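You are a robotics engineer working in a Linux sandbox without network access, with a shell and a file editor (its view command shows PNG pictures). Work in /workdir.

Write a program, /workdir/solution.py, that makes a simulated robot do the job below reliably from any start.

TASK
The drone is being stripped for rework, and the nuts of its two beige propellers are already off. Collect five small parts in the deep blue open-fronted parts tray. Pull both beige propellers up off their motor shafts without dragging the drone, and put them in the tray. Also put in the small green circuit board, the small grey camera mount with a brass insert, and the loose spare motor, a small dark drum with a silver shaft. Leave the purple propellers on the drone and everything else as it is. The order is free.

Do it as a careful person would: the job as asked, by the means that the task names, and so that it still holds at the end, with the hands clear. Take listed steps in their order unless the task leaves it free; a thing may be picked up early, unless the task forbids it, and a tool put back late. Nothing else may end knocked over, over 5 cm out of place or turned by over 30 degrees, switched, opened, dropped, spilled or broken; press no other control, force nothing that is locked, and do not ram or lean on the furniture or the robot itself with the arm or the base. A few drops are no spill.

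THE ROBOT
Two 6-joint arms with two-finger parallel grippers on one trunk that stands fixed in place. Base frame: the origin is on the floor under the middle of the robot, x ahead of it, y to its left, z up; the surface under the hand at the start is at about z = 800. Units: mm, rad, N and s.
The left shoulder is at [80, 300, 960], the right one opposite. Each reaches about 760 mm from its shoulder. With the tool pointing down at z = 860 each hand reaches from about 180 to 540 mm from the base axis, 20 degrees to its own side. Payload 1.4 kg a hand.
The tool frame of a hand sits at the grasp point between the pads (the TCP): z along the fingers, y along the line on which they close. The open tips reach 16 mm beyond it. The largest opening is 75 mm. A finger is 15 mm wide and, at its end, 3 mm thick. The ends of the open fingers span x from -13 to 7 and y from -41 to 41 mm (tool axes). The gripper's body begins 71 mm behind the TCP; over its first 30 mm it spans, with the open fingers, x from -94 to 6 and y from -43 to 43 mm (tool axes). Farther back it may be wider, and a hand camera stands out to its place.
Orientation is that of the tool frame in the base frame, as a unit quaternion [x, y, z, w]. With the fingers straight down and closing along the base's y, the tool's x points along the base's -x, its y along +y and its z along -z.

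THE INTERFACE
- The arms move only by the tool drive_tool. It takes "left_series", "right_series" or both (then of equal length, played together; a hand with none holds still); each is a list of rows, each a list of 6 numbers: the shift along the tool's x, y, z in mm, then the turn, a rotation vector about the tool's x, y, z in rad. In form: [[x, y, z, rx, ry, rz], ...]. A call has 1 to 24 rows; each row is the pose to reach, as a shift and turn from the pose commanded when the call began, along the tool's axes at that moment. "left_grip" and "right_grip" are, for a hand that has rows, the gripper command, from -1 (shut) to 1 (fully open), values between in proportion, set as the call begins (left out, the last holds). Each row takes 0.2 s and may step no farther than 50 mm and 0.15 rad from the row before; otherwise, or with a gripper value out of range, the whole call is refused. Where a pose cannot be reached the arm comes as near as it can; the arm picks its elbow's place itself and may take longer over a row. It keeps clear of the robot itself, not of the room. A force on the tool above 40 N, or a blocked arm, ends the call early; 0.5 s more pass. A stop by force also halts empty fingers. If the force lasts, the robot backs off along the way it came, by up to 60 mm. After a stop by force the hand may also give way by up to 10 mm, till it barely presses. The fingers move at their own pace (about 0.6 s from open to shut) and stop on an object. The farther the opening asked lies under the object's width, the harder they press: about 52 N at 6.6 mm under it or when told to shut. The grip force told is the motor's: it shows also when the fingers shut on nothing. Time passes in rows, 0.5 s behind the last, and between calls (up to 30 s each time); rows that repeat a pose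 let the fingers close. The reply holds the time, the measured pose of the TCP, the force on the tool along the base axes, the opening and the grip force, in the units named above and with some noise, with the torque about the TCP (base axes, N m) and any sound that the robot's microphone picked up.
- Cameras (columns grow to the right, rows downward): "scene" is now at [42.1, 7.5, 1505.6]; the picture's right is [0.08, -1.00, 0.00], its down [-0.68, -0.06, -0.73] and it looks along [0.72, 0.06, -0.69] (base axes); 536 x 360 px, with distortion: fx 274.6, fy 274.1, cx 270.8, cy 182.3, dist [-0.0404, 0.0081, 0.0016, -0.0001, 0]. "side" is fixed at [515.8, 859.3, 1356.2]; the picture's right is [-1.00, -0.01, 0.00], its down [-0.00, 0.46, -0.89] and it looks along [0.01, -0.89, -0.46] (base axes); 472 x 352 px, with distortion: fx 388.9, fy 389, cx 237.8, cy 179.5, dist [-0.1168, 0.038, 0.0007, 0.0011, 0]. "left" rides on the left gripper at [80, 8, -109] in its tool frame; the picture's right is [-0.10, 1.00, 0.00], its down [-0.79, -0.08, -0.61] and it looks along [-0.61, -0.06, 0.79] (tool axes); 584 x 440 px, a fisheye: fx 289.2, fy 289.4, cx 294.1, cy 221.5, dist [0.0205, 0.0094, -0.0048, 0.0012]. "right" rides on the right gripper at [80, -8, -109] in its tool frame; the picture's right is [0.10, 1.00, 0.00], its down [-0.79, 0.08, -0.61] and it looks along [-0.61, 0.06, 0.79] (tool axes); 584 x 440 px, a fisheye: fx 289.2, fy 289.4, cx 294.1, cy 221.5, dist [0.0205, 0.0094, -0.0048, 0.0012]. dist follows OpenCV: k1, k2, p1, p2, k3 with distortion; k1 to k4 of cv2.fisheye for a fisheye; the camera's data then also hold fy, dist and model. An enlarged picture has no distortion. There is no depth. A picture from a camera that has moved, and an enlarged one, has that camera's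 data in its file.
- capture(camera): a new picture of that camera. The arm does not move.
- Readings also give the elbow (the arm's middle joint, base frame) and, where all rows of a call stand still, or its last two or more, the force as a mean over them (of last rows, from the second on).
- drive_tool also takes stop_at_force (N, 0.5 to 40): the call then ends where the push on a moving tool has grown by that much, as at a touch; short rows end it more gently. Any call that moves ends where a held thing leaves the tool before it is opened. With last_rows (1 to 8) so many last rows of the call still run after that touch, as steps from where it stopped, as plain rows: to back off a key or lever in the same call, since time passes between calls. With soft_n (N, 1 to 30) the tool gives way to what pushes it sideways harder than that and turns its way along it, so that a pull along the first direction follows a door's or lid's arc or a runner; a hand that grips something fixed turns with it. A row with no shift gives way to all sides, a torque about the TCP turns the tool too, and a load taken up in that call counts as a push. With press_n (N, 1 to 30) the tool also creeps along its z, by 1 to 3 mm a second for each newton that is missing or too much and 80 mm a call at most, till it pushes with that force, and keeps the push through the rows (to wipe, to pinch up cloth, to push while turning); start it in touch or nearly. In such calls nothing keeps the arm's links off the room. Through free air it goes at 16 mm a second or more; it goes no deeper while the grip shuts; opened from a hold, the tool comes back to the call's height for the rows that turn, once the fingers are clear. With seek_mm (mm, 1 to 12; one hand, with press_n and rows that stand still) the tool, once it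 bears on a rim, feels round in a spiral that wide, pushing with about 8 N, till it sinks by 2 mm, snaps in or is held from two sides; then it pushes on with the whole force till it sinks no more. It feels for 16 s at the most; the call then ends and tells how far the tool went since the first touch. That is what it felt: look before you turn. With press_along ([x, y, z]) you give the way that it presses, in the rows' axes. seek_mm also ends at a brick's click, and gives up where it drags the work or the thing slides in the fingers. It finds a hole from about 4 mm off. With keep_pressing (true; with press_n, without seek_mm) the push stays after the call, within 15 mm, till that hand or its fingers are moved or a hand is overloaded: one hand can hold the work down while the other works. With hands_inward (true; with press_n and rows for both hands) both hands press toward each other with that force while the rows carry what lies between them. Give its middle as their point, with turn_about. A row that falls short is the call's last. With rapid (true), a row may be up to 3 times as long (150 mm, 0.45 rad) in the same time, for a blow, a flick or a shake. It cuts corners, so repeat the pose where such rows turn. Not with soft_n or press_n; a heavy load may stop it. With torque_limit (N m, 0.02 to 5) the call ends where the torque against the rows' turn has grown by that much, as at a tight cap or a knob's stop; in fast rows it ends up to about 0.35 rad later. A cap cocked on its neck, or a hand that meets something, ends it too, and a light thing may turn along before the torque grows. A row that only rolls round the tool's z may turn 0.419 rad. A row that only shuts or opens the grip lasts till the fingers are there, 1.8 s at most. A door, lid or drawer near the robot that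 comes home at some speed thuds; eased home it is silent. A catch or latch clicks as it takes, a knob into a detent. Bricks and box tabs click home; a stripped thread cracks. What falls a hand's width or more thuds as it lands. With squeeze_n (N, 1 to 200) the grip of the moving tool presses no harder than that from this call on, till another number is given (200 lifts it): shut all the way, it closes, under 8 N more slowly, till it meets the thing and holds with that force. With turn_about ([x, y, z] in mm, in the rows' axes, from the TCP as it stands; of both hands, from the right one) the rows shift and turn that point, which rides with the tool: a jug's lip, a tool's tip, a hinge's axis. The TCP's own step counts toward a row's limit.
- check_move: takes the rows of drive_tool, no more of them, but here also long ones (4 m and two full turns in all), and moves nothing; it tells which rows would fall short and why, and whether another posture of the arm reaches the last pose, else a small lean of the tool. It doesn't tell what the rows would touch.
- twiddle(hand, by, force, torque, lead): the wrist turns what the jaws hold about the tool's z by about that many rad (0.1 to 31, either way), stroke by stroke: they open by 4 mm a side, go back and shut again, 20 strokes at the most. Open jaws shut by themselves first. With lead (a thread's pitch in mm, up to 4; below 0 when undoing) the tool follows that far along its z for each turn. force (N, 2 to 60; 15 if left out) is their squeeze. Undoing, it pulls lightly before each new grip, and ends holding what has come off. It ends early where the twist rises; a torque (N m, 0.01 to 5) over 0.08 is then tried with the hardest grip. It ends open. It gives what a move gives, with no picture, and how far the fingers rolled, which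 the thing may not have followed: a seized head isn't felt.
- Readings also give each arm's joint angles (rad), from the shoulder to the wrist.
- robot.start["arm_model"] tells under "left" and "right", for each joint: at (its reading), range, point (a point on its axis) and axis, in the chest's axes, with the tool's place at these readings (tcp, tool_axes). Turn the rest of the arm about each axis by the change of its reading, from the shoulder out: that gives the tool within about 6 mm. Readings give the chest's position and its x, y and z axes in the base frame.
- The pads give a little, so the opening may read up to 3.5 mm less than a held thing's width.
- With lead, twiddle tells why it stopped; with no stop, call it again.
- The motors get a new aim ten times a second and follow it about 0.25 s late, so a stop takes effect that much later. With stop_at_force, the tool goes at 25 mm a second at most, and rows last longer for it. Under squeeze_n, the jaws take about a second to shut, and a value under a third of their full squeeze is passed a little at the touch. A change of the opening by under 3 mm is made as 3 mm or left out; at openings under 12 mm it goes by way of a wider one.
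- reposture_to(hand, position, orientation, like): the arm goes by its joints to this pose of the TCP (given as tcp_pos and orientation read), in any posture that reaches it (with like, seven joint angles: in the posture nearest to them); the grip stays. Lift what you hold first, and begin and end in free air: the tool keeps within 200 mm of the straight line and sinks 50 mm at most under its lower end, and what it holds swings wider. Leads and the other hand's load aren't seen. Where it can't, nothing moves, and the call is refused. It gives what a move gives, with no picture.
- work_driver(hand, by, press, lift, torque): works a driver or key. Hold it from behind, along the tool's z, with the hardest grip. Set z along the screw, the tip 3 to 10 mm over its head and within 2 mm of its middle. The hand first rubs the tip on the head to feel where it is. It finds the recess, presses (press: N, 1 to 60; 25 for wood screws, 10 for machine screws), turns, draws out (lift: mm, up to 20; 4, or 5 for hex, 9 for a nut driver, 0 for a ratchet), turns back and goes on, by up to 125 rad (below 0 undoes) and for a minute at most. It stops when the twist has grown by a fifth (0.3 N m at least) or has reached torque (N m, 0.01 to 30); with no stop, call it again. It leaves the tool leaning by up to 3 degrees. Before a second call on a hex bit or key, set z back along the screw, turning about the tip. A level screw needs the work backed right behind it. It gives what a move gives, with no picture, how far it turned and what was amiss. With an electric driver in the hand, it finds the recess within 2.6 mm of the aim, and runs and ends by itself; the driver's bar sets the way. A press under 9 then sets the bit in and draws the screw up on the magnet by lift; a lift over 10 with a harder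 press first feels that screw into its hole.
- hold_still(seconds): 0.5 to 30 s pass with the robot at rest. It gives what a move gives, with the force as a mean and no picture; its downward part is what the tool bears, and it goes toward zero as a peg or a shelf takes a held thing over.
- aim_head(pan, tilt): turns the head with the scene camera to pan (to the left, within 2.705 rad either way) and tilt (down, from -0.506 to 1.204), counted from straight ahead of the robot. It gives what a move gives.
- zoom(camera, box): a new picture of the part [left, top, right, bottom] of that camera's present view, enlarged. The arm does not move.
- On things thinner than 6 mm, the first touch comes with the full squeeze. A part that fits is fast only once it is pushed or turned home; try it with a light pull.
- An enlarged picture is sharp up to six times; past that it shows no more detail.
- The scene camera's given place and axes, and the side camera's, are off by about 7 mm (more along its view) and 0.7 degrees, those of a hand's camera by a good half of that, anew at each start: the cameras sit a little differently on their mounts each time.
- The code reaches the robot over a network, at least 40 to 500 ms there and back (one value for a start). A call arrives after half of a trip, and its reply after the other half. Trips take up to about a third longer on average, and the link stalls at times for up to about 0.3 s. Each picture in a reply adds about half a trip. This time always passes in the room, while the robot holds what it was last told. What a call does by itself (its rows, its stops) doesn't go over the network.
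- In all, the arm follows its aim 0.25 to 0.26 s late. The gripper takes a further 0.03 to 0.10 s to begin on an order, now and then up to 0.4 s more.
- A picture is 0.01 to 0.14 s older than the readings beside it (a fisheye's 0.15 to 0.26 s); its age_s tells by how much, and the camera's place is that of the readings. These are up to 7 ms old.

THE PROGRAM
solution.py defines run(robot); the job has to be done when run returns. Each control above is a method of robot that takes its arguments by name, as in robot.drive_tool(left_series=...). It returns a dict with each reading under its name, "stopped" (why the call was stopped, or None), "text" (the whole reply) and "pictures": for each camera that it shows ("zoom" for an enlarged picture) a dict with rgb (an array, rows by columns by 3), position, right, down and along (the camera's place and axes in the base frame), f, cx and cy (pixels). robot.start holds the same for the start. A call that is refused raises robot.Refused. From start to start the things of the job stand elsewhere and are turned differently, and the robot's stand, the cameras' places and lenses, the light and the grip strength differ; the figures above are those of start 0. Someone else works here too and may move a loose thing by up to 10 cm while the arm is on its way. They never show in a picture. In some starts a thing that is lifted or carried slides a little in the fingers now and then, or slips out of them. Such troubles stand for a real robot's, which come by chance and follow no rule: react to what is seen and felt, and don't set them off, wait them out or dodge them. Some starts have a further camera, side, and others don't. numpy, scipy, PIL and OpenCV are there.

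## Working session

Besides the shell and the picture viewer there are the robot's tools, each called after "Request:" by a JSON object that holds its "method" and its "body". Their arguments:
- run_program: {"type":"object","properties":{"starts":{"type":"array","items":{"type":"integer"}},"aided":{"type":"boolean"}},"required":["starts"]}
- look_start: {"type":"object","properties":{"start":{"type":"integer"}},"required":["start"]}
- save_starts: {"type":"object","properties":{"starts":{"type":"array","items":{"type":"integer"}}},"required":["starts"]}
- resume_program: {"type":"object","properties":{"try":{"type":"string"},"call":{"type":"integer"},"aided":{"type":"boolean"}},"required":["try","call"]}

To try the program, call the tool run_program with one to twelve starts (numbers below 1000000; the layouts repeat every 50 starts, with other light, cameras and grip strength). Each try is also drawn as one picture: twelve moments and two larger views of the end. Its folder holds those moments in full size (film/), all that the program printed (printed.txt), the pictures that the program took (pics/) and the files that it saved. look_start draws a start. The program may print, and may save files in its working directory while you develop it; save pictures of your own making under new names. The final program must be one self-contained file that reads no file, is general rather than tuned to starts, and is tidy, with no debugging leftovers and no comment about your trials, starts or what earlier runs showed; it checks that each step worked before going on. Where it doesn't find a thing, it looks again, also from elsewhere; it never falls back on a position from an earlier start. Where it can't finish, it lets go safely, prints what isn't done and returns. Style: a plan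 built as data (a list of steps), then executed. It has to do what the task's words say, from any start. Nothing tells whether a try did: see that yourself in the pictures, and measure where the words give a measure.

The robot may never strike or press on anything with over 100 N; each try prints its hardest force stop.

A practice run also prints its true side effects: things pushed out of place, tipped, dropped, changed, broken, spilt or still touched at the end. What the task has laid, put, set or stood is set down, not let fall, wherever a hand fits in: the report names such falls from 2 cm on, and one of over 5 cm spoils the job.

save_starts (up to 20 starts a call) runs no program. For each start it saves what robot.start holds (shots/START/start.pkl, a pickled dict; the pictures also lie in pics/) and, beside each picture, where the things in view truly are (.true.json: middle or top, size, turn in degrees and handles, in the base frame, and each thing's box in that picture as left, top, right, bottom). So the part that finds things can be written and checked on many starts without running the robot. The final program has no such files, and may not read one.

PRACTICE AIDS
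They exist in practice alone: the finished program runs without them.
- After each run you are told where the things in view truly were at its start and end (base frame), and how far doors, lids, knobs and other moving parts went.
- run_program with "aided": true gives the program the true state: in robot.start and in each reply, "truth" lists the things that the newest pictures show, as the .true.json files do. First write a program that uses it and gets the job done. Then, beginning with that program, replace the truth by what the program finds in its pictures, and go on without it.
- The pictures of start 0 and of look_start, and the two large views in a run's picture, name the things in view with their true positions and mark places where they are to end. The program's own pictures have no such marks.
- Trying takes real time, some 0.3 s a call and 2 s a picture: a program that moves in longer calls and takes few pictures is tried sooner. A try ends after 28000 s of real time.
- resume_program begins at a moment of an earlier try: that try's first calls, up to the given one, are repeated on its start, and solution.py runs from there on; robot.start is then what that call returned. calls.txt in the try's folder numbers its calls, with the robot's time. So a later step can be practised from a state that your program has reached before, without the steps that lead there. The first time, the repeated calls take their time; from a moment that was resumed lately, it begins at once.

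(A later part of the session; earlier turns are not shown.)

View /workdir/view/g.png

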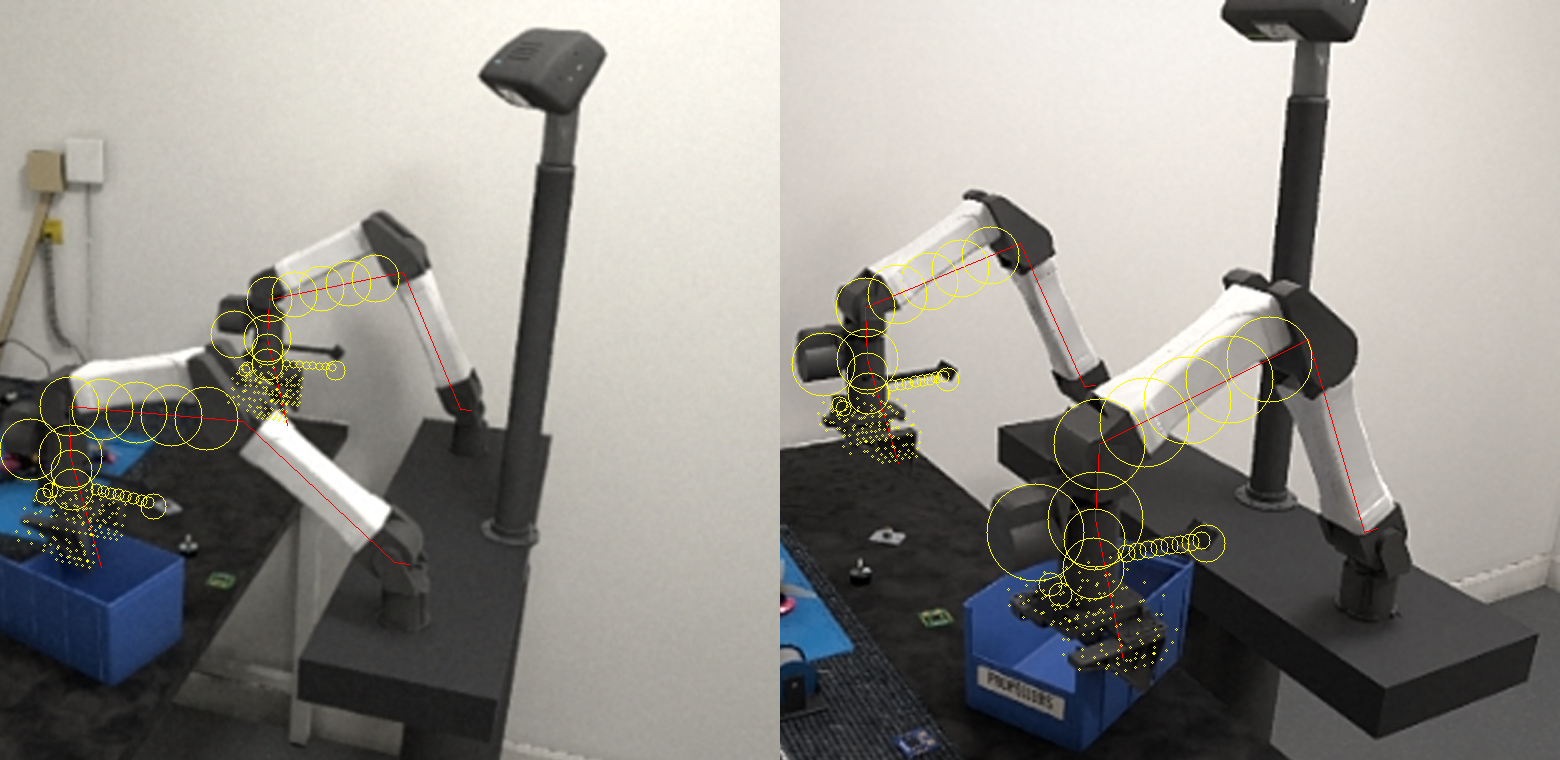

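```bash
cd /workdir && ls -la . src dev && cat src/10_base.py
```

```text
.:
total 68
drwxr-xr-x  9 agent agent  4096 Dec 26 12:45 .
drwxr-xr-x 22 root  root   4096 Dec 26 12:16 ..
drwxr-xr-x  2 agent agent  4096 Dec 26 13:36 dev
drwxr-xr-x  2 agent agent  4096 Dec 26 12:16 pics
drwxr-xr-x 23 agent agent  4096 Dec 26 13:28 runs
drwxr-xr-x 31 agent agent  4096 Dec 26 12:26 shots
-rw-r--r--  1 agent agent 31412 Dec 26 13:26 solution.py
drwxr-xr-x  2 agent agent  4096 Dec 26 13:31 src
drwxr-xr-x  3 agent agent  4096 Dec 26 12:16 start0
drwxr-xr-x  2 agent agent  4096 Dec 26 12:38 view

dev:
total 164
drwxr-xr-x 2 agent agent 4096 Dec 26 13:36 .
drwxr-xr-x 9 agent agent 4096 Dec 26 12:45 ..
-rwxr-xr-x 1 agent agent  136 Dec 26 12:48 build.sh
-rw-r--r-- 1 agent agent 1995 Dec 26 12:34 cam.py
-rw-r--r-- 1 agent agent 1465 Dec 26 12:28 ex1.py
-rw-r--r-- 1 agent agent 1614 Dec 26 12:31 ex2.py
-rw-r--r-- 1 agent agent 1551 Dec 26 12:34 ex3.py
-rw-r--r-- 1 agent agent  945 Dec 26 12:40 ex4.py
-rw-r--r-- 1 agent agent 4280 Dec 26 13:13 ex5.py
-rw-r--r-- 1 agent agent 1129 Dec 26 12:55 ex6.py
-rw-r--r-- 1 agent agent  816 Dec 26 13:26 ex7.py
-rw-r--r-- 1 agent agent 2493 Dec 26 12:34 explore_head.py
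-rw-r--r-- 1 agent agent  367 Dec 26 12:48 g_edge.py
-rw-r--r-- 1 agent agent  922 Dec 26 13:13 g_face.py
-rw-r--r-- 1 agent agent  572 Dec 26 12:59 g_hub.py
-rw-r--r-- 1 agent agent  657 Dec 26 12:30 grid.py
-rw-r--r-- 1 agent agent 1571 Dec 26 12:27 kin.py
-rw-r--r-- 1 agent agent  742 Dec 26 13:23 layouts.py
-rw-r--r-- 1 agent agent 1368 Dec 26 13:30 lib.py
-rw-r--r-- 1 agent agent  917 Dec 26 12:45 log.py
-rw-r--r-- 1 agent agent  318 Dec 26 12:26 mont.py
-rw-r--r-- 1 agent agent 2557 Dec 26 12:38 reg.py
-rwxr-xr-x 1 agent agent  180 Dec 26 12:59 show.sh
-rw-r--r-- 1 agent agent  877 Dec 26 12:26 summ.py
-rw-r--r-- 1 agent agent  762 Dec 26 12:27 t1.py
-rw-r--r-- 1 agent agent  749 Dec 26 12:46 t10.py
-rw-r--r-- 1 agent agent  215 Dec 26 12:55 t11.py
-rw-r--r-- 1 agent agent 1453 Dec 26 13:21 t12.py
-rw-r--r-- 1 agent agent 1070 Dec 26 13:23 t13.py
-rw-r--r-- 1 agent agent  714 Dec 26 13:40 t14.py
-rw-r--r-- 1 agent agent  968 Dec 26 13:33 t15.py
-rw-r--r-- 1 agent agent 1433 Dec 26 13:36 t16.py
-rw-r--r-- 1 agent agent  753 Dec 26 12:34 t2.py
-rw-r--r-- 1 agent agent 1116 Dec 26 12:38 t3.py
-rw-r--r-- 1 agent agent  650 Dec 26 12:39 t4.py
-rw-r--r-- 1 agent agent 1581 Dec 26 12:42 t5.py
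-rw-r--r-- 1 agent agent  782 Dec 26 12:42 t6.py
-rw-r--r-- 1 agent agent 1570 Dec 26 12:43 t7.py
-rw-r--r-- 1 agent agent 1044 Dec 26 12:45 t8.py
-rw-r--r-- 1 agent agent  802 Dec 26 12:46 t9.py

src:
total 56
drwxr-xr-x 2 agent agent  4096 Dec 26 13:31 .
drwxr-xr-x 9 agent agent  4096 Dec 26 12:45 ..
-rw-r--r-- 1 agent agent 14403 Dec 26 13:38 10_base.py
-rw-r--r-- 1 agent agent  8961 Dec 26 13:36 20_arm.py
-rw-r--r-- 1 agent agent 11046 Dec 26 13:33 30_see.py
-rw-r--r-- 1 agent agent  4631 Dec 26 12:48 40_room.py
"""Collect two beige propellers, a circuit board, a camera mount and a spare motor in the blue tray.

All places are kept in the frame of the head camera's map of the bench. A hand camera's picture is
matched against that map to tell where the hand truly is, since the motors' readings are off.
Units are mm, rad and N.
"""
import copy
import itertools
from dataclasses import dataclass, replace

import cv2
import numpy as np
from scipy.optimize import least_squares, minimize
from scipy.spatial.transform import Rotation

BENCH, FELT, FELT_SPECKLE = 800.0, 805.0, 0.035
UP = np.array([0.0, 0.0, 1.0])
FULL_OPENING = 75.0
WORK_AREA = (200, 900), (-500, 700)
rad = np.radians


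class Trouble(Exception):
    """A step did not work; the plan may look again and retry it."""


# ---------------------------------------------------------------- geometry

def unit(v):
    return np.asarray(v, float) / np.linalg.norm(v)


def heading(angle):
    return np.array([np.cos(angle), np.sin(angle), 0.0])


def wrap(angle, period=2 * np.pi):
    return (angle + period / 2) % period - period / 2


def turn(vector):
    return cv2.Rodrigues(np.asarray(vector, float))[0]


def turn_of(matrix):
    return Rotation.from_matrix(matrix).as_rotvec()


def tool_axes(yaw, lean=0.0, side_lean=0.0):
    """Fingers down with the camera behind them, leaning toward yaw and then to the side."""
    return turn(yaw * UP) @ turn([0, -lean, 0]) @ turn([side_lean, 0, 0]) @ np.diag([-1.0, 1.0, -1.0])


@dataclass
class Pose:
    p: np.ndarray
    R: np.ndarray

    def __matmul__(self, other):
        return Pose(self.p + self.R @ other.p, self.R @ other.R)

    def inverse(self):
        return Pose(-self.R.T @ self.p, self.R.T)

    def carry(self, points):
        return np.asarray(points, float) @ self.R.T + self.p

    def local(self, points):
        return (np.asarray(points, float) - self.p) @ self.R

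    def hits(self, rays, z):
        """Where rays, given along the pose's own axes, meet a level."""
        rays = rays @ self.R.T
        return self.p + rays * ((z - self.p[2]) / rays[..., 2:])

    def shifted(self, shift):
        return Pose(self.p + shift, self.R)

    def nudged(self, twist):
        """Shifted and turned (about its own origin) along the base axes."""
        return Pose(self.p + twist[:3], turn(twist[3:]) @ self.R)

    def twist_to(self, other):
        return np.r_[other.p - self.p, turn_of(other.R @ self.R.T)]

    def line_to(self, other, step=40.0, angle=0.12):
        twist = self.twist_to(other)
        count = int(max(1, np.ceil(np.linalg.norm(twist[:3]) / step), np.ceil(np.linalg.norm(twist[3:]) / angle)))
        return [self.nudged(twist * (i + 1) / count) for i in range(count)]


# ---------------------------------------------------------------- pictures

class View:
    """A picture with its lens and its camera's pose."""

    def __init__(self, picture):
        self.rgb = np.asarray(picture["rgb"])
        self.height, self.width = self.rgb.shape[:2]
        u, _, vt = np.linalg.svd(np.array([picture["right"], picture["down"], picture["along"]], float).T)
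        self.pose = Pose(np.array(picture["position"], float), u @ vt)
        self.focal = np.array([picture["f"], picture.get("fy", picture["f"])])
        self.middle = np.array([picture["cx"], picture["cy"]])
        self.dist = np.array(picture.get("dist", np.zeros(5)), float)
        self.fisheye = picture.get("model") == "fisheye"
        self.usable = np.ones((self.height, self.width), bool)
        if self.fisheye:
            rows, columns = np.mgrid[:self.height, :self.width]
            self.usable = np.hypot(columns - self.middle[0], rows - self.middle[1]) < 1.08 * self.focal[0]

    def placed(self, pose):
        view = copy.copy(self)
        view.pose = pose
        return view

    def reduced(self, width):
        view, scale = copy.copy(self), width / self.width
        view.rgb = cv2.resize(self.rgb, None, fx=scale, fy=scale, interpolation=cv2.INTER_AREA)
        view.height, view.width = view.rgb.shape[:2]
        view.usable = cv2.resize(self.usable.astype(np.float32), (view.width, view.height), interpolation=cv2.INTER_AREA) > 0.99
        view.focal, view.middle = self.focal * scale, (self.middle + 0.5) * scale - 0.5
        return view

    def _fisheye_gain(self, angle):
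        k, a2 = self.dist, np.minimum(angle * angle, 2.5)
        return 1 + a2 * (k[0] + a2 * (k[1] + a2 * (k[2] + a2 * k[3])))

    def _project(self, local):
        x, y, z, k = local[..., 0], local[..., 1], local[..., 2], self.dist
        if self.fisheye:
            r = np.maximum(np.hypot(x, y), 1e-9)
            angle = np.arctan2(r, z)
            gain = angle * self._fisheye_gain(angle) / r
            a, b = x * gain, y * gain
        else:
            z = np.maximum(z, 1e-3)
            x, y = x / z, y / z
            r2 = np.minimum(x * x + y * y, 4.0)
            gain = 1 + r2 * (k[0] + r2 * (k[1] + r2 * k[4]))
            a = x * gain + 2 * k[2] * x * y + k[3] * (r2 + 2 * x * x)
            b = y * gain + k[2] * (r2 + 2 * y * y) + 2 * k[3] * x * y
        return np.stack([a, b], -1) * self.focal + self.middle

    def pixels(self, points):
        return self._project(self.pose.local(points))

    def local_rays(self, pixels):
        m = (np.asarray(pixels, float) - self.middle) / self.focal
        if self.fisheye:
            angle = r = np.maximum(np.linalg.norm(m, axis=-1, keepdims=True), 1e-9)
            for _ in range(6):
                angle = r / self._fisheye_gain(angle)
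            return np.concatenate([m / r * np.sin(angle), np.cos(angle)], -1)
        rays = np.concatenate([m, np.ones_like(m[..., :1])], -1)
        for _ in range(6):
            rays[..., :2] += (pixels - self._project(rays)) / self.focal
        return rays / np.linalg.norm(rays, axis=-1, keepdims=True)

    def on_level(self, pixels, z):
        return self.pose.hits(self.local_rays(pixels), z)

    def sample(self, image, points):
        """The image's values where a 2D array of points shows, and which of them are in sight."""
        uv = np.clip(self.pixels(points), -10, 5000).astype(np.float32)
        seen = cv2.remap(self.usable.astype(np.float32), uv[..., 0], uv[..., 1], cv2.INTER_LINEAR) > 0.99
        return cv2.remap(image.astype(np.float32), uv[..., 0], uv[..., 1], cv2.INTER_LINEAR), seen


def level_grid(x_range, y_range, z, cell):
    x, y = np.meshgrid(np.arange(*x_range, cell), np.arange(*y_range, cell), indexing="ij")
    return np.stack([x, y, np.full_like(x, z)], -1).astype(float)


def blur(image, sigma):
    return cv2.GaussianBlur(image.astype(np.float32), (0, 0), sigma)


class Head:
    """The head camera. It stays as it is aimed, so that all its pictures share one frame."""

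    CELL = 0.8

    def __init__(self, robot):
        self.robot = robot
        robot.aim_head(pan=0.12, tilt=0.95)
        self.twist = np.zeros(6)
        self.wide = self.capture()

    def _view(self, picture):
        view = View(picture)
        return view.placed(view.pose.nudged(self.twist))

    def capture(self):
        return self._view(self.robot.capture(camera="scene")["pictures"]["scene"])

    def zoom(self, points):
        """An enlarged picture that takes in these points."""
        size = np.array([self.wide.width, self.wide.height], float)
        pixels = np.clip(self.wide.pixels(points).reshape(-1, 2), 0, size)
        half = size / 2 * np.clip((np.ptp(pixels, axis=0) / size).max(), 1 / 6, 1)
        middle = np.clip((pixels.min(0) + pixels.max(0)) / 2, half, size - half)
        reply = self.robot.zoom(camera="scene", box=np.r_[middle - half, middle + half].tolist())
        return self._view(reply["pictures"]["zoom"])

    def close_up(self, point, radius):
        return self.zoom(point + radius * np.array([heading(a) for a in rad(np.arange(0, 360, 45))]))

    def survey(self):
        """Enlarged pictures of the whole bench, joined to one as if the camera looked straight down."""
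        wide, grid = self.capture(), level_grid(*WORK_AREA, BENCH, self.CELL)
        rough, _ = wide.sample(wide.rgb, grid)
        total, weights = np.zeros_like(rough), np.zeros(grid.shape[:2], np.float32)
        for tile in (tile for band in np.array_split(grid, 2) for tile in np.array_split(band, 4, axis=1)):
            view = self.zoom(tile[::10, ::10])
            rgb, seen = view.sample(view.rgb, grid)
            weight = np.minimum(cv2.distanceTransform(seen.astype(np.uint8), cv2.DIST_L2, 3), 40) ** 2
            gain = (rough[seen].mean(0) + 1) / (rgb[seen].mean(0) + 1) if seen.any() else 1
            total += rgb * gain * weight[..., None]
            weights += weight
        rgb = (total + 1e-3 * rough) / (weights[..., None] + 1e-3)
        eye = wide.pose.p
        return View({"rgb": np.clip(rgb, 0, 255).astype(np.uint8)[::-1, ::-1].copy(), "position": eye,
                     "right": [0, -1, 0], "down": [-1, 0, 0], "along": [0, 0, -1], "f": (eye[2] - BENCH) / self.CELL,
                     "cx": (grid[-1, -1, 1] - eye[1]) / self.CELL, "cy": (grid[-1, -1, 0] - eye[0]) / self.CELL})


@dataclass
class Fix:
    """A camera's pose, the information matrix of its fit, and the matched rays and bench points."""
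    pose: Pose
    information: np.ndarray
    rays: np.ndarray
    points: np.ndarray


def true_seat(eye, fixes, ends, length):
    """The twist that mends the head camera's height and tilt, from hand-camera fixes and a known length."""
    def misfit(x):
        mended = eye.nudged(np.r_[0, 0, x[:3], 0])
        a, b = mended.hits(eye.local(ends), ends[0][2])
        misses = [(fix.pose.nudged(twist).hits(fix.rays, fix.points[:, 2:])
                   - mended.hits(eye.local(fix.points), fix.points[:, 2:]))[:, :2].ravel()
                  for fix, twist in zip(fixes, x[3:].reshape(-1, 6))]
        return np.concatenate([[20 * (np.linalg.norm(a - b) - length), x[0] / 15, x[1] / 0.012, x[2] / 0.012]] + misses)

    scale = [1, 0.002, 0.002] + [1, 1, 1, 0.005, 0.005, 0.005] * len(fixes)
    return np.r_[0, 0, least_squares(misfit, np.zeros(len(scale)), x_scale=scale).x[:3], 0]


class BenchMap:
    """The bench top's mottling seen from straight above; tells where a hand camera really is."""

    CELL, PATCH = 1.5, 14

    def __init__(self, survey):
        self.grid = level_grid(*WORK_AREA, BENCH, self.CELL)
        light = np.log(survey.rgb.mean(-1) + 12)
        speckle, _ = survey.sample(blur(abs(blur(light, 1.0) - blur(light, 3.0)), 6.0), self.grid)
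        self.grid[speckle > FELT_SPECKLE, 2] = FELT
        self.texture, self.known = self._flatten(survey)

    def _flatten(self, view, window=np.s_[:, :]):
        grid = self.grid[window]
        grey, seen = view.sample(blur(np.log(view.rgb.mean(-1) + 12), 0.7), grid)
        blue, _ = view.sample(blueness(view.rgb), grid)
        seen &= blue < 0.1
        fine, coarse = (blur(grey * seen, s) / (blur(seen, s) + 1e-6) for s in (1.0, 6.0))
        return (np.tanh((fine - coarse) / 0.08) * seen).astype(np.float32), seen

    def _matches(self, view, reach):
        """Bench points as the view places them, and where the map has the same patches."""
        h, height = self.PATCH, view.pose.p[2] - BENCH
        near = np.linalg.norm(self.grid[..., :2] - view.pose.p[:2], axis=-1) < 3.2 * height + 60
        if height < 15 or not near.any():
            return np.zeros((0, 3)), np.zeros((0, 3))
        rows, columns = np.flatnonzero(near.any(1)), np.flatnonzero(near.any(0))
        window = np.s_[rows[0]:rows[-1] + 1, columns[0]:columns[-1] + 1]
        texture, seen = self._flatten(view, window)
        grid, padded = self.grid[window], np.pad(self.texture[window], reach)
        whole = cv2.erode((seen & (self.known & near)[window]).astype(np.uint8), np.ones((2 * h + 1, 2 * h + 1)),
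                          borderValue=0)
        stride = int(np.clip(np.sqrt(whole.sum() / 500), 5, 16))
        here, there = [], []
        for i, j in np.argwhere(whole[::stride, ::stride]) * stride:
            score = cv2.matchTemplate(padded[i - h:i + h + 2 * reach + 1, j - h:j + h + 2 * reach + 1],
                                      texture[i - h:i + h + 1, j - h:j + h + 1], cv2.TM_CCOEFF_NORMED)
            _, best, _, (b, a) = cv2.minMaxLoc(score)
            if best > 0.55 and 0 < a < 2 * reach and 0 < b < 2 * reach:
                shift = [a + peak_offset(score[a - 1:a + 2, b]) - reach, b + peak_offset(score[a, b - 1:b + 2]) - reach, 0]
                here.append(grid[i, j])
                there.append(grid[i, j] + self.CELL * np.array(shift))
        return np.array(here), np.array(there)

    def locate(self, view, reach=28):
        """Where the camera truly is, or None."""
        guess, twist = view.pose, np.zeros(6)
        for reach, tolerance in ((reach, 4.0), (6, 2.0), (3, 1.2)):
            here, there = self._matches(view, reach)
            if len(here) < 25:
                return None
            _, agree = cv2.findHomography(here[:, :2], there[:, :2], cv2.RANSAC, tolerance)
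            agree = agree.ravel() > 0
            if agree.sum() < 20:
                return None
            rays, there = view.local_rays(view.pixels(here[agree])), there[agree]

            def misfit(twist):
                return np.r_[(guess.nudged(twist).hits(rays, there[:, 2:]) - there)[:, :2].ravel(), twist[:3] / 15, twist[3:] / 0.1]

            fit = least_squares(misfit, twist, loss="soft_l1", f_scale=0.7, x_scale=[1, 1, 1, 0.01, 0.01, 0.01])
            twist = fit.x
            view = view.placed(guess.nudged(twist))
        if agree.sum() < 0.25 * len(agree) or np.linalg.norm(twist[:3]) > 45 or np.linalg.norm(twist[3:]) > 0.2:
            return None
        return Fix(view.pose, fit.jac.T @ fit.jac / 4.0, rays, there)


def peak_offset(three):
    return 0.5 * (three[0] - three[2]) / min(three[0] - 2 * three[1] + three[2], -1e-6)


def blueness(rgb):
    """1 on the tray and the work mat, which can both be moved."""
    r, _, b = np.moveaxis(blur(rgb, 1.5), -1, 0)
    return ((b - r > 0.4 * b) & (b - r > 20)).astype(np.float32)


def tray_colour(rgb):
    """1 where a pixel has the tray's deep blue, as opposed to the work mat's sky blue."""
    r, g, b = np.moveaxis(blur(rgb, 0.7), -1, 0)
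    return ((b - r > 0.27 * b) & (b - r > 12) & (g - r < 0.44 * (b - r)) & (g - r > 0.02 * (b - r))).astype(np.float32)
```

```bash
cd /workdir && cat src/20_arm.py src/40_room.py
```

```text
# ---------------------------------------------------------------- the arms

UPPER_ARM, FOREARM, WRIST_LINK, ELBOW_BEND = 264.0, 252.24, 74.0, 0.2402
WRIST_TO_TCP = np.array([44.0, 0.0, 166.3])
JOINT_LOW = np.array([-2.4, -1.45, 0.62, -1.49, -1.45, -2.0])
JOINT_HIGH = np.array([2.4, 2.0, 2.95, 1.49, 1.45, 2.0])
FINGER_CORNER = np.array([6.5, 0.0, 15.5])
FINGER_BASE = 32.0


class Arm:
    """One arm. Poses are true ones, in the map's frame, unless their name says 'read'."""

    def __init__(self, robot, side):
        self.robot, self.side = robot, side
        self.sign = 1.0 if side == "left" else -1.0
        self.root = np.array(robot.start["chest position"]) + [60.0, 300.0 * self.sign, 0.0]
        self.reply = robot.start
        self.commanded = self.read_pose()
        self.camera = self.commanded.inverse() @ View(robot.start["pictures"][side]).pose
        # Joint offsets (6) and the map's shift and turn (6), tracked by a Kalman filter.
        self.errors = np.zeros(12)
        self.covariance = np.diag(np.r_[rad([1.0, 1.0, 1.5, 3.0, 3.0, 3.0]), [10.0] * 3, [0.01] * 3] ** 2)
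        self.squeeze = None

    # -- kinematics

    def links(self, q):
        """The tool's pose, and a point and the direction of each joint's axis."""
        R, p = np.eye(3), self.root.copy()
        points, axes = [], []
        offsets = ([0, 0, 0], [20, 0, 0], [0, 0, UPPER_ARM], [-60, 0, 245], [0, 0, WRIST_LINK], [0, 0, 0])
        for angle, offset, axis in zip(q, offsets, np.eye(3)[[2, 1, 1, 1, 0, 2]]):
            p = p + R @ offset
            points.append(p)
            axes.append(R @ axis)
            R = R @ turn(axis * angle)
        return Pose(p + R @ WRIST_TO_TCP, R), np.array(points), np.array(axes)

    def joints(self, read):
        """Joint angles for a read pose; the elbow's goes below its limit where the pose is too far."""
        wrist = read.p - read.R @ WRIST_TO_TCP - self.root
        yaw = np.arctan2(wrist[1], wrist[0])
        m = turn(-yaw * UP) @ read.R
        pitch = wrap(np.arctan2(m[0, 2], m[2, 2]) - np.pi * 0.75) + np.pi * 0.75
        r = np.hypot(wrist[0], wrist[1]) - 20 - WRIST_LINK * np.sin(pitch)
        z = wrist[2] - WRIST_LINK * np.cos(pitch)
        bend = np.arccos(np.clip((r * r + z * z - UPPER_ARM ** 2 - FOREARM ** 2) / (2 * UPPER_ARM * FOREARM), -1, 1))
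        shoulder = np.arctan2(r, z) - np.arctan2(FOREARM * np.sin(bend), UPPER_ARM + FOREARM * np.cos(bend))
        elbow = bend + ELBOW_BEND
        return np.array([yaw, shoulder, elbow, pitch - shoulder - elbow,
                         -np.arcsin(np.clip(m[1, 2], -1, 1)), np.arctan2(m[1, 0], m[1, 1])])

    def _error_matrix(self, read):
        _, points, axes = self.links(self.joints(read))
        return np.hstack([np.vstack([np.cross(axes, read.p - points).T, axes.T]), np.eye(6)])

    def as_true(self, read):
        return read.nudged(self._error_matrix(read) @ self.errors)

    def as_read(self, pose):
        read = pose
        for _ in range(3):
            read = pose.nudged(-self._error_matrix(read) @ self.errors)
        return read

    def slack(self, read):
        """How far the nearest joint is from its limit; below zero the pose is out of reach."""
        q = self.joints(read)
        return min((q - JOINT_LOW).min(), (JOINT_HIGH - q).min())

    # -- readings

    def read_pose(self):
        return Pose(np.array(self.reply[self.side + "_tcp_pos"]),
                    Rotation.from_quat(self.reply[self.side + "_orientation"]).as_matrix())

    def pose(self):
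        return self.as_true(self.read_pose())

    def opening(self):
        return self.reply[self.side + "_gripper_width"]

    def force(self):
        return np.array(self.reply[self.side + "_force"])

    # -- moving

    def drive(self, reads, opening=None, **options):
        """Run through read poses; tells whether the robot stopped early."""
        for first in range(0, len(reads), 24):
            part = reads[first:first + 24]
            steps = [self.commanded.inverse() @ read for read in part]
            options[self.side + "_series"] = [np.r_[s.p, turn_of(s.R)].tolist() for s in steps]
            if opening is not None:
                options[self.side + "_grip"] = float(np.clip(2 * opening / FULL_OPENING - 1, -1, 1))
            self.reply = self.robot.drive_tool(**options)
            self.commanded = part[-1]
            if self.reply["stopped"] or any("out of reach" in key for key in self.reply):
                self.commanded = self.read_pose()
                return True
        return False

    def move(self, pose, step=40.0, opening=None, **options):
        """In a straight line to the pose."""
        return self.drive(self.commanded.line_to(self.as_read(pose), step), opening, **options)

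    def push_by(self, shift, step=3.0, **options):
        """Shift the aim, keeping whatever lead it has over the soft joints."""
        return self.drive(self.commanded.line_to(self.commanded.shifted(shift), step), **options)

    def settle(self, pose, within=0.8, tries=8):
        """Lead the soft joints on till the hand rests at the pose; gives the distance left."""
        target = self.as_read(pose)
        for _ in range(tries):
            miss = self.read_pose().twist_to(target)
            if np.linalg.norm(miss[:3]) < within and np.linalg.norm(miss[3:]) < 0.012 * max(within, 1):
                break
            aim = self.commanded.nudged(miss)
            if np.linalg.norm(aim.p - target.p) > 25 or self.drive(self.commanded.line_to(aim, 4.0)):
                break
        return np.linalg.norm(self.read_pose().p - target.p)

    def grip(self, opening, squeeze=None, rows=4):
        options = {} if squeeze is None else {"squeeze_n": float(squeeze)}
        self.drive([self.commanded] * rows, opening, **options)
        return self.opening()

    # -- the hand camera

    def look(self):
        view = View(self.robot.capture(camera=self.side)["pictures"][self.side])
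        self._hide_own_hand(view)
        return view.placed(self.pose() @ self.camera)

    def _hide_own_hand(self, view):
        own, half = view.placed(self.camera), self.opening() / 2
        finger = [(x, y, z) for x, z, thick in ((8, 17, 3), (-6, 17, 3), (8, -12, 9), (8, -58, 34), (8, -73, 34), (-97, -58, 34))
                  for y in (half - 1, half + thick)]
        body = [(x, y, z) for x, z in ((9, -62), (9, -95), (-15, -150), (-97, -62)) for y in (-46, 0, 46)]
        mask = np.zeros(view.usable.shape, np.uint8)
        for points in (np.array(finger), np.array(finger) * [1, -1, 1], body):
            cv2.fillConvexPoly(mask, cv2.convexHull(own.pixels(points).astype(np.int32)), 1)
        view.usable = view.usable & (cv2.dilate(mask, np.ones((7, 7))) == 0)

    def calibrate_camera(self, view):
        """Find the camera's true seat on the hand from the open fingertips, dark before a light wall."""
        own, rays = view.placed(self.camera), []
        half = self.opening() / 2 + 1.9
        for side in (-1, 1):
            u, v = own.pixels(FINGER_CORNER + [0, side * half, 0]).astype(int)
            patch = cv2.resize(view.rgb[v - 30:v + 40, u - 35:u + 35].max(-1), None, fx=4, fy=4,
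                               interpolation=cv2.INTER_CUBIC)
            light, dark = np.percentile(patch, [70, 2])
            _, labels, stats, _ = cv2.connectedComponentsWithStats((patch < 0.55 * light + 0.45 * dark).astype(np.uint8))
            finger = np.bincount(labels[-1], minlength=2)[1:].argmax() + 1
            if light < 1.8 * dark or len(stats) < 2 or not 8 < stats[finger, cv2.CC_STAT_TOP] < 230:
                return False
            rows, columns = np.nonzero(labels == finger)
            tip = np.array([columns[rows <= rows.min() + 3].mean(), rows.min()])
            rays.append(self.camera.R @ own.local_rays((tip + 0.5) / 4 - 0.5 + [u - 35, v - 30]))
        ranges = np.linalg.lstsq(np.array([-rays[0], rays[1]]).T, [0, 2 * half, 0], rcond=None)[0]
        left, right = rays[0] * ranges[0], rays[1] * ranges[1]
        seat = FINGER_CORNER - (left + right) / 2
        if np.linalg.norm(right - left - [0, 2 * half, 0]) > 3.5 or np.linalg.norm(seat - self.camera.p) > 14:
            return False
        self.camera = Pose(seat, self.camera.R)
        return True

    def correct(self, fix):
        """Take in a measured pose of the hand camera."""
        read, seen = self.read_pose(), fix.pose @ self.camera.inverse()
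        lever = np.eye(6)
        lever[:3, 3:] = np.cross(np.eye(3), seen.p - fix.pose.p).T
        noise = lever @ np.linalg.inv(fix.information) @ lever.T
        self.covariance += np.diag(np.r_[[0.002] * 3, [0.006] * 3, [1.0] * 3, [0.002] * 3] ** 2)
        H = self._error_matrix(read)
        gain = self.covariance @ H.T @ np.linalg.inv(H @ self.covariance @ H.T + noise)
        self.errors += gain @ (read.twist_to(seen) - H @ self.errors)
        self.covariance -= gain @ H @ self.covariance


# ---------------------------------------------------------------- keeping clear of things

def hand_shape(opening, sign):
    """Balls (x, y, z, radius) in the tool's frame: the fingers' ends, and the rest of the hand."""
    sections = ((16, -5, 2), (8, -13, 3.5), (0, -20, 5), (-12, -31, 7.5),
                (-28, -45, 14), (-42, -62, 20), (-55, -97, 28), (-71, -97, 32))
    fingers = np.array([(x, side * (opening / 2 + out), z, 0.0) for z, back, thick in sections for side in (-1, 1)
                        for x in np.linspace(back, 7, 3 if z > -20 else 6) for out in (0, thick)])
    body = [(x, y, z, 0) for z in (-75, -95) for x in np.linspace(-97, 7, 5) for y in (-45, -15, 15, 45)]
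    body += [(-85, y, -102, 12) for y in (-10, 10)] + [(-44, 0, z, 30) for z in (-115, -145)]
    body += [(x, 0.1 * sign * x, -122, 9) for x in range(-6, 80, 12)] + [(85, 8 * sign, -117, 19)]
    ends = fingers[:, 2] > -20
    return fingers[ends], np.vstack([fingers[~ends], body])


def carried(pose, balls):
    return np.c_[pose.carry(balls[:, :3]), balls[:, 3]]


def arm_shape(arm, read):
    """Balls round the wrist and the forearm, in the base frame."""
    _, points, axes = arm.links(arm.joints(read))
    forearm = [np.r_[points[2] + (points[3] - points[2]) * t, 42] for t in np.linspace(0.2, 1, 5)]
    return np.array(forearm + [np.r_[points[4] - axes[4] * out, 45] for out in (0, 65)])


class Room:
    """Upright boxes that the arms keep clear of."""

    def __init__(self, boxes):
        self.boxes = np.array(boxes, float)

    @staticmethod
    def box(frame, x_range, y_range, top):
        middle = frame.pose.carry([np.mean(x_range), np.mean(y_range), 0])
        return [middle[0], middle[1], frame.yaw, np.ptp(x_range) / 2, np.ptp(y_range) / 2, top]

    def clearance(self, balls):
        x, y, yaw, half_x, half_y, top = self.boxes.T[:, :, None]
        dx, dy = balls[:, 0] - x, balls[:, 1] - y
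        out = np.array([abs(dx * np.cos(yaw) + dy * np.sin(yaw)) - half_x,
                        abs(dy * np.cos(yaw) - dx * np.sin(yaw)) - half_y, balls[:, 2] - top])
        return (np.linalg.norm(np.maximum(out, 0), axis=0) + np.minimum(out.max(0), 0) - balls[:, 3]).min()


def arm_clearance(arm, read, room, opening, load=None, touching=False):
    """Room round the whole arm. When touching, the fingers' ends and the load may be on the bench."""
    pose = arm.as_true(read)
    ends, rest = hand_shape(opening, arm.sign)
    low = carried(pose, ends if load is None else np.vstack([ends, load]))
    high = np.vstack([carried(pose, rest), arm_shape(arm, read)])
    above = high if touching else np.vstack([low, high])
    return min(room.clearance(np.vstack([low, high])), (above[:, 2] - above[:, 3]).min() - BENCH)


def reachable(arm, pose, most=rad(30)):
    """The read pose for this pose, leaned outward as little as brings it within reach; or None."""
    axis = np.cross(unit((pose.p - arm.root) * [1, 1, 0]), UP)
    read = arm.as_read(pose)
    for lean in np.arange(0, most + 1e-6, rad(1.5)):
        leaned = read.nudged(np.r_[0, 0, 0, axis * lean])
        if arm.slack(leaned) > 0:
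            return leaned
    return None


def free_way(arm, goal, room, opening, load=None):
    """Read poses from here to the goal, arched over whatever is in the way; or None."""
    start, end = np.clip(arm.joints(arm.commanded), JOINT_LOW, JOINT_HIGH), arm.joints(goal)
    at_ends = [arm_clearance(arm, read, room, opening, load) for read in (arm.commanded, goal)]
    t = np.linspace(0, 1, 41)
    wanted = np.minimum(25, np.minimum(at_ends[0] - 4 + 80 * t, at_ends[1] - 4 + 80 * (1 - t)))
    for arch, wait in itertools.product((0, 0.1, 0.2, 0.32, 0.45, 0.6), (0, 0.2)):
        progress = np.clip((t - wait) / (1 - 2 * wait), 0, 1)
        path = start + (end - start) * progress[:, None]
        path[:, 1] -= arch * np.minimum(1, 5 * np.minimum(t, 1 - t))
        reads = [arm.links(q)[0] for q in path]
        if all(arm_clearance(arm, read, room, opening, load) >= least for read, least in zip(reads[1:], wanted[1:])):
            return thinned(arm.commanded, reads)
    return None


def thinned(start, reads, step=36.0, angle=0.12):
    """Rows that follow a finely sampled path, each as long as a row may well be."""
    fine = [pose for a, b in zip([start] + reads, reads) for pose in a.line_to(b, step / 5, angle / 5)]
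    rows = [start]
    for pose, following in zip(fine, fine[1:]):
        twist = rows[-1].twist_to(following)
        if np.linalg.norm(twist[:3]) > step or np.linalg.norm(twist[3:]) > angle:
            rows.append(pose)
    return rows[1:] + [fine[-1]]
```

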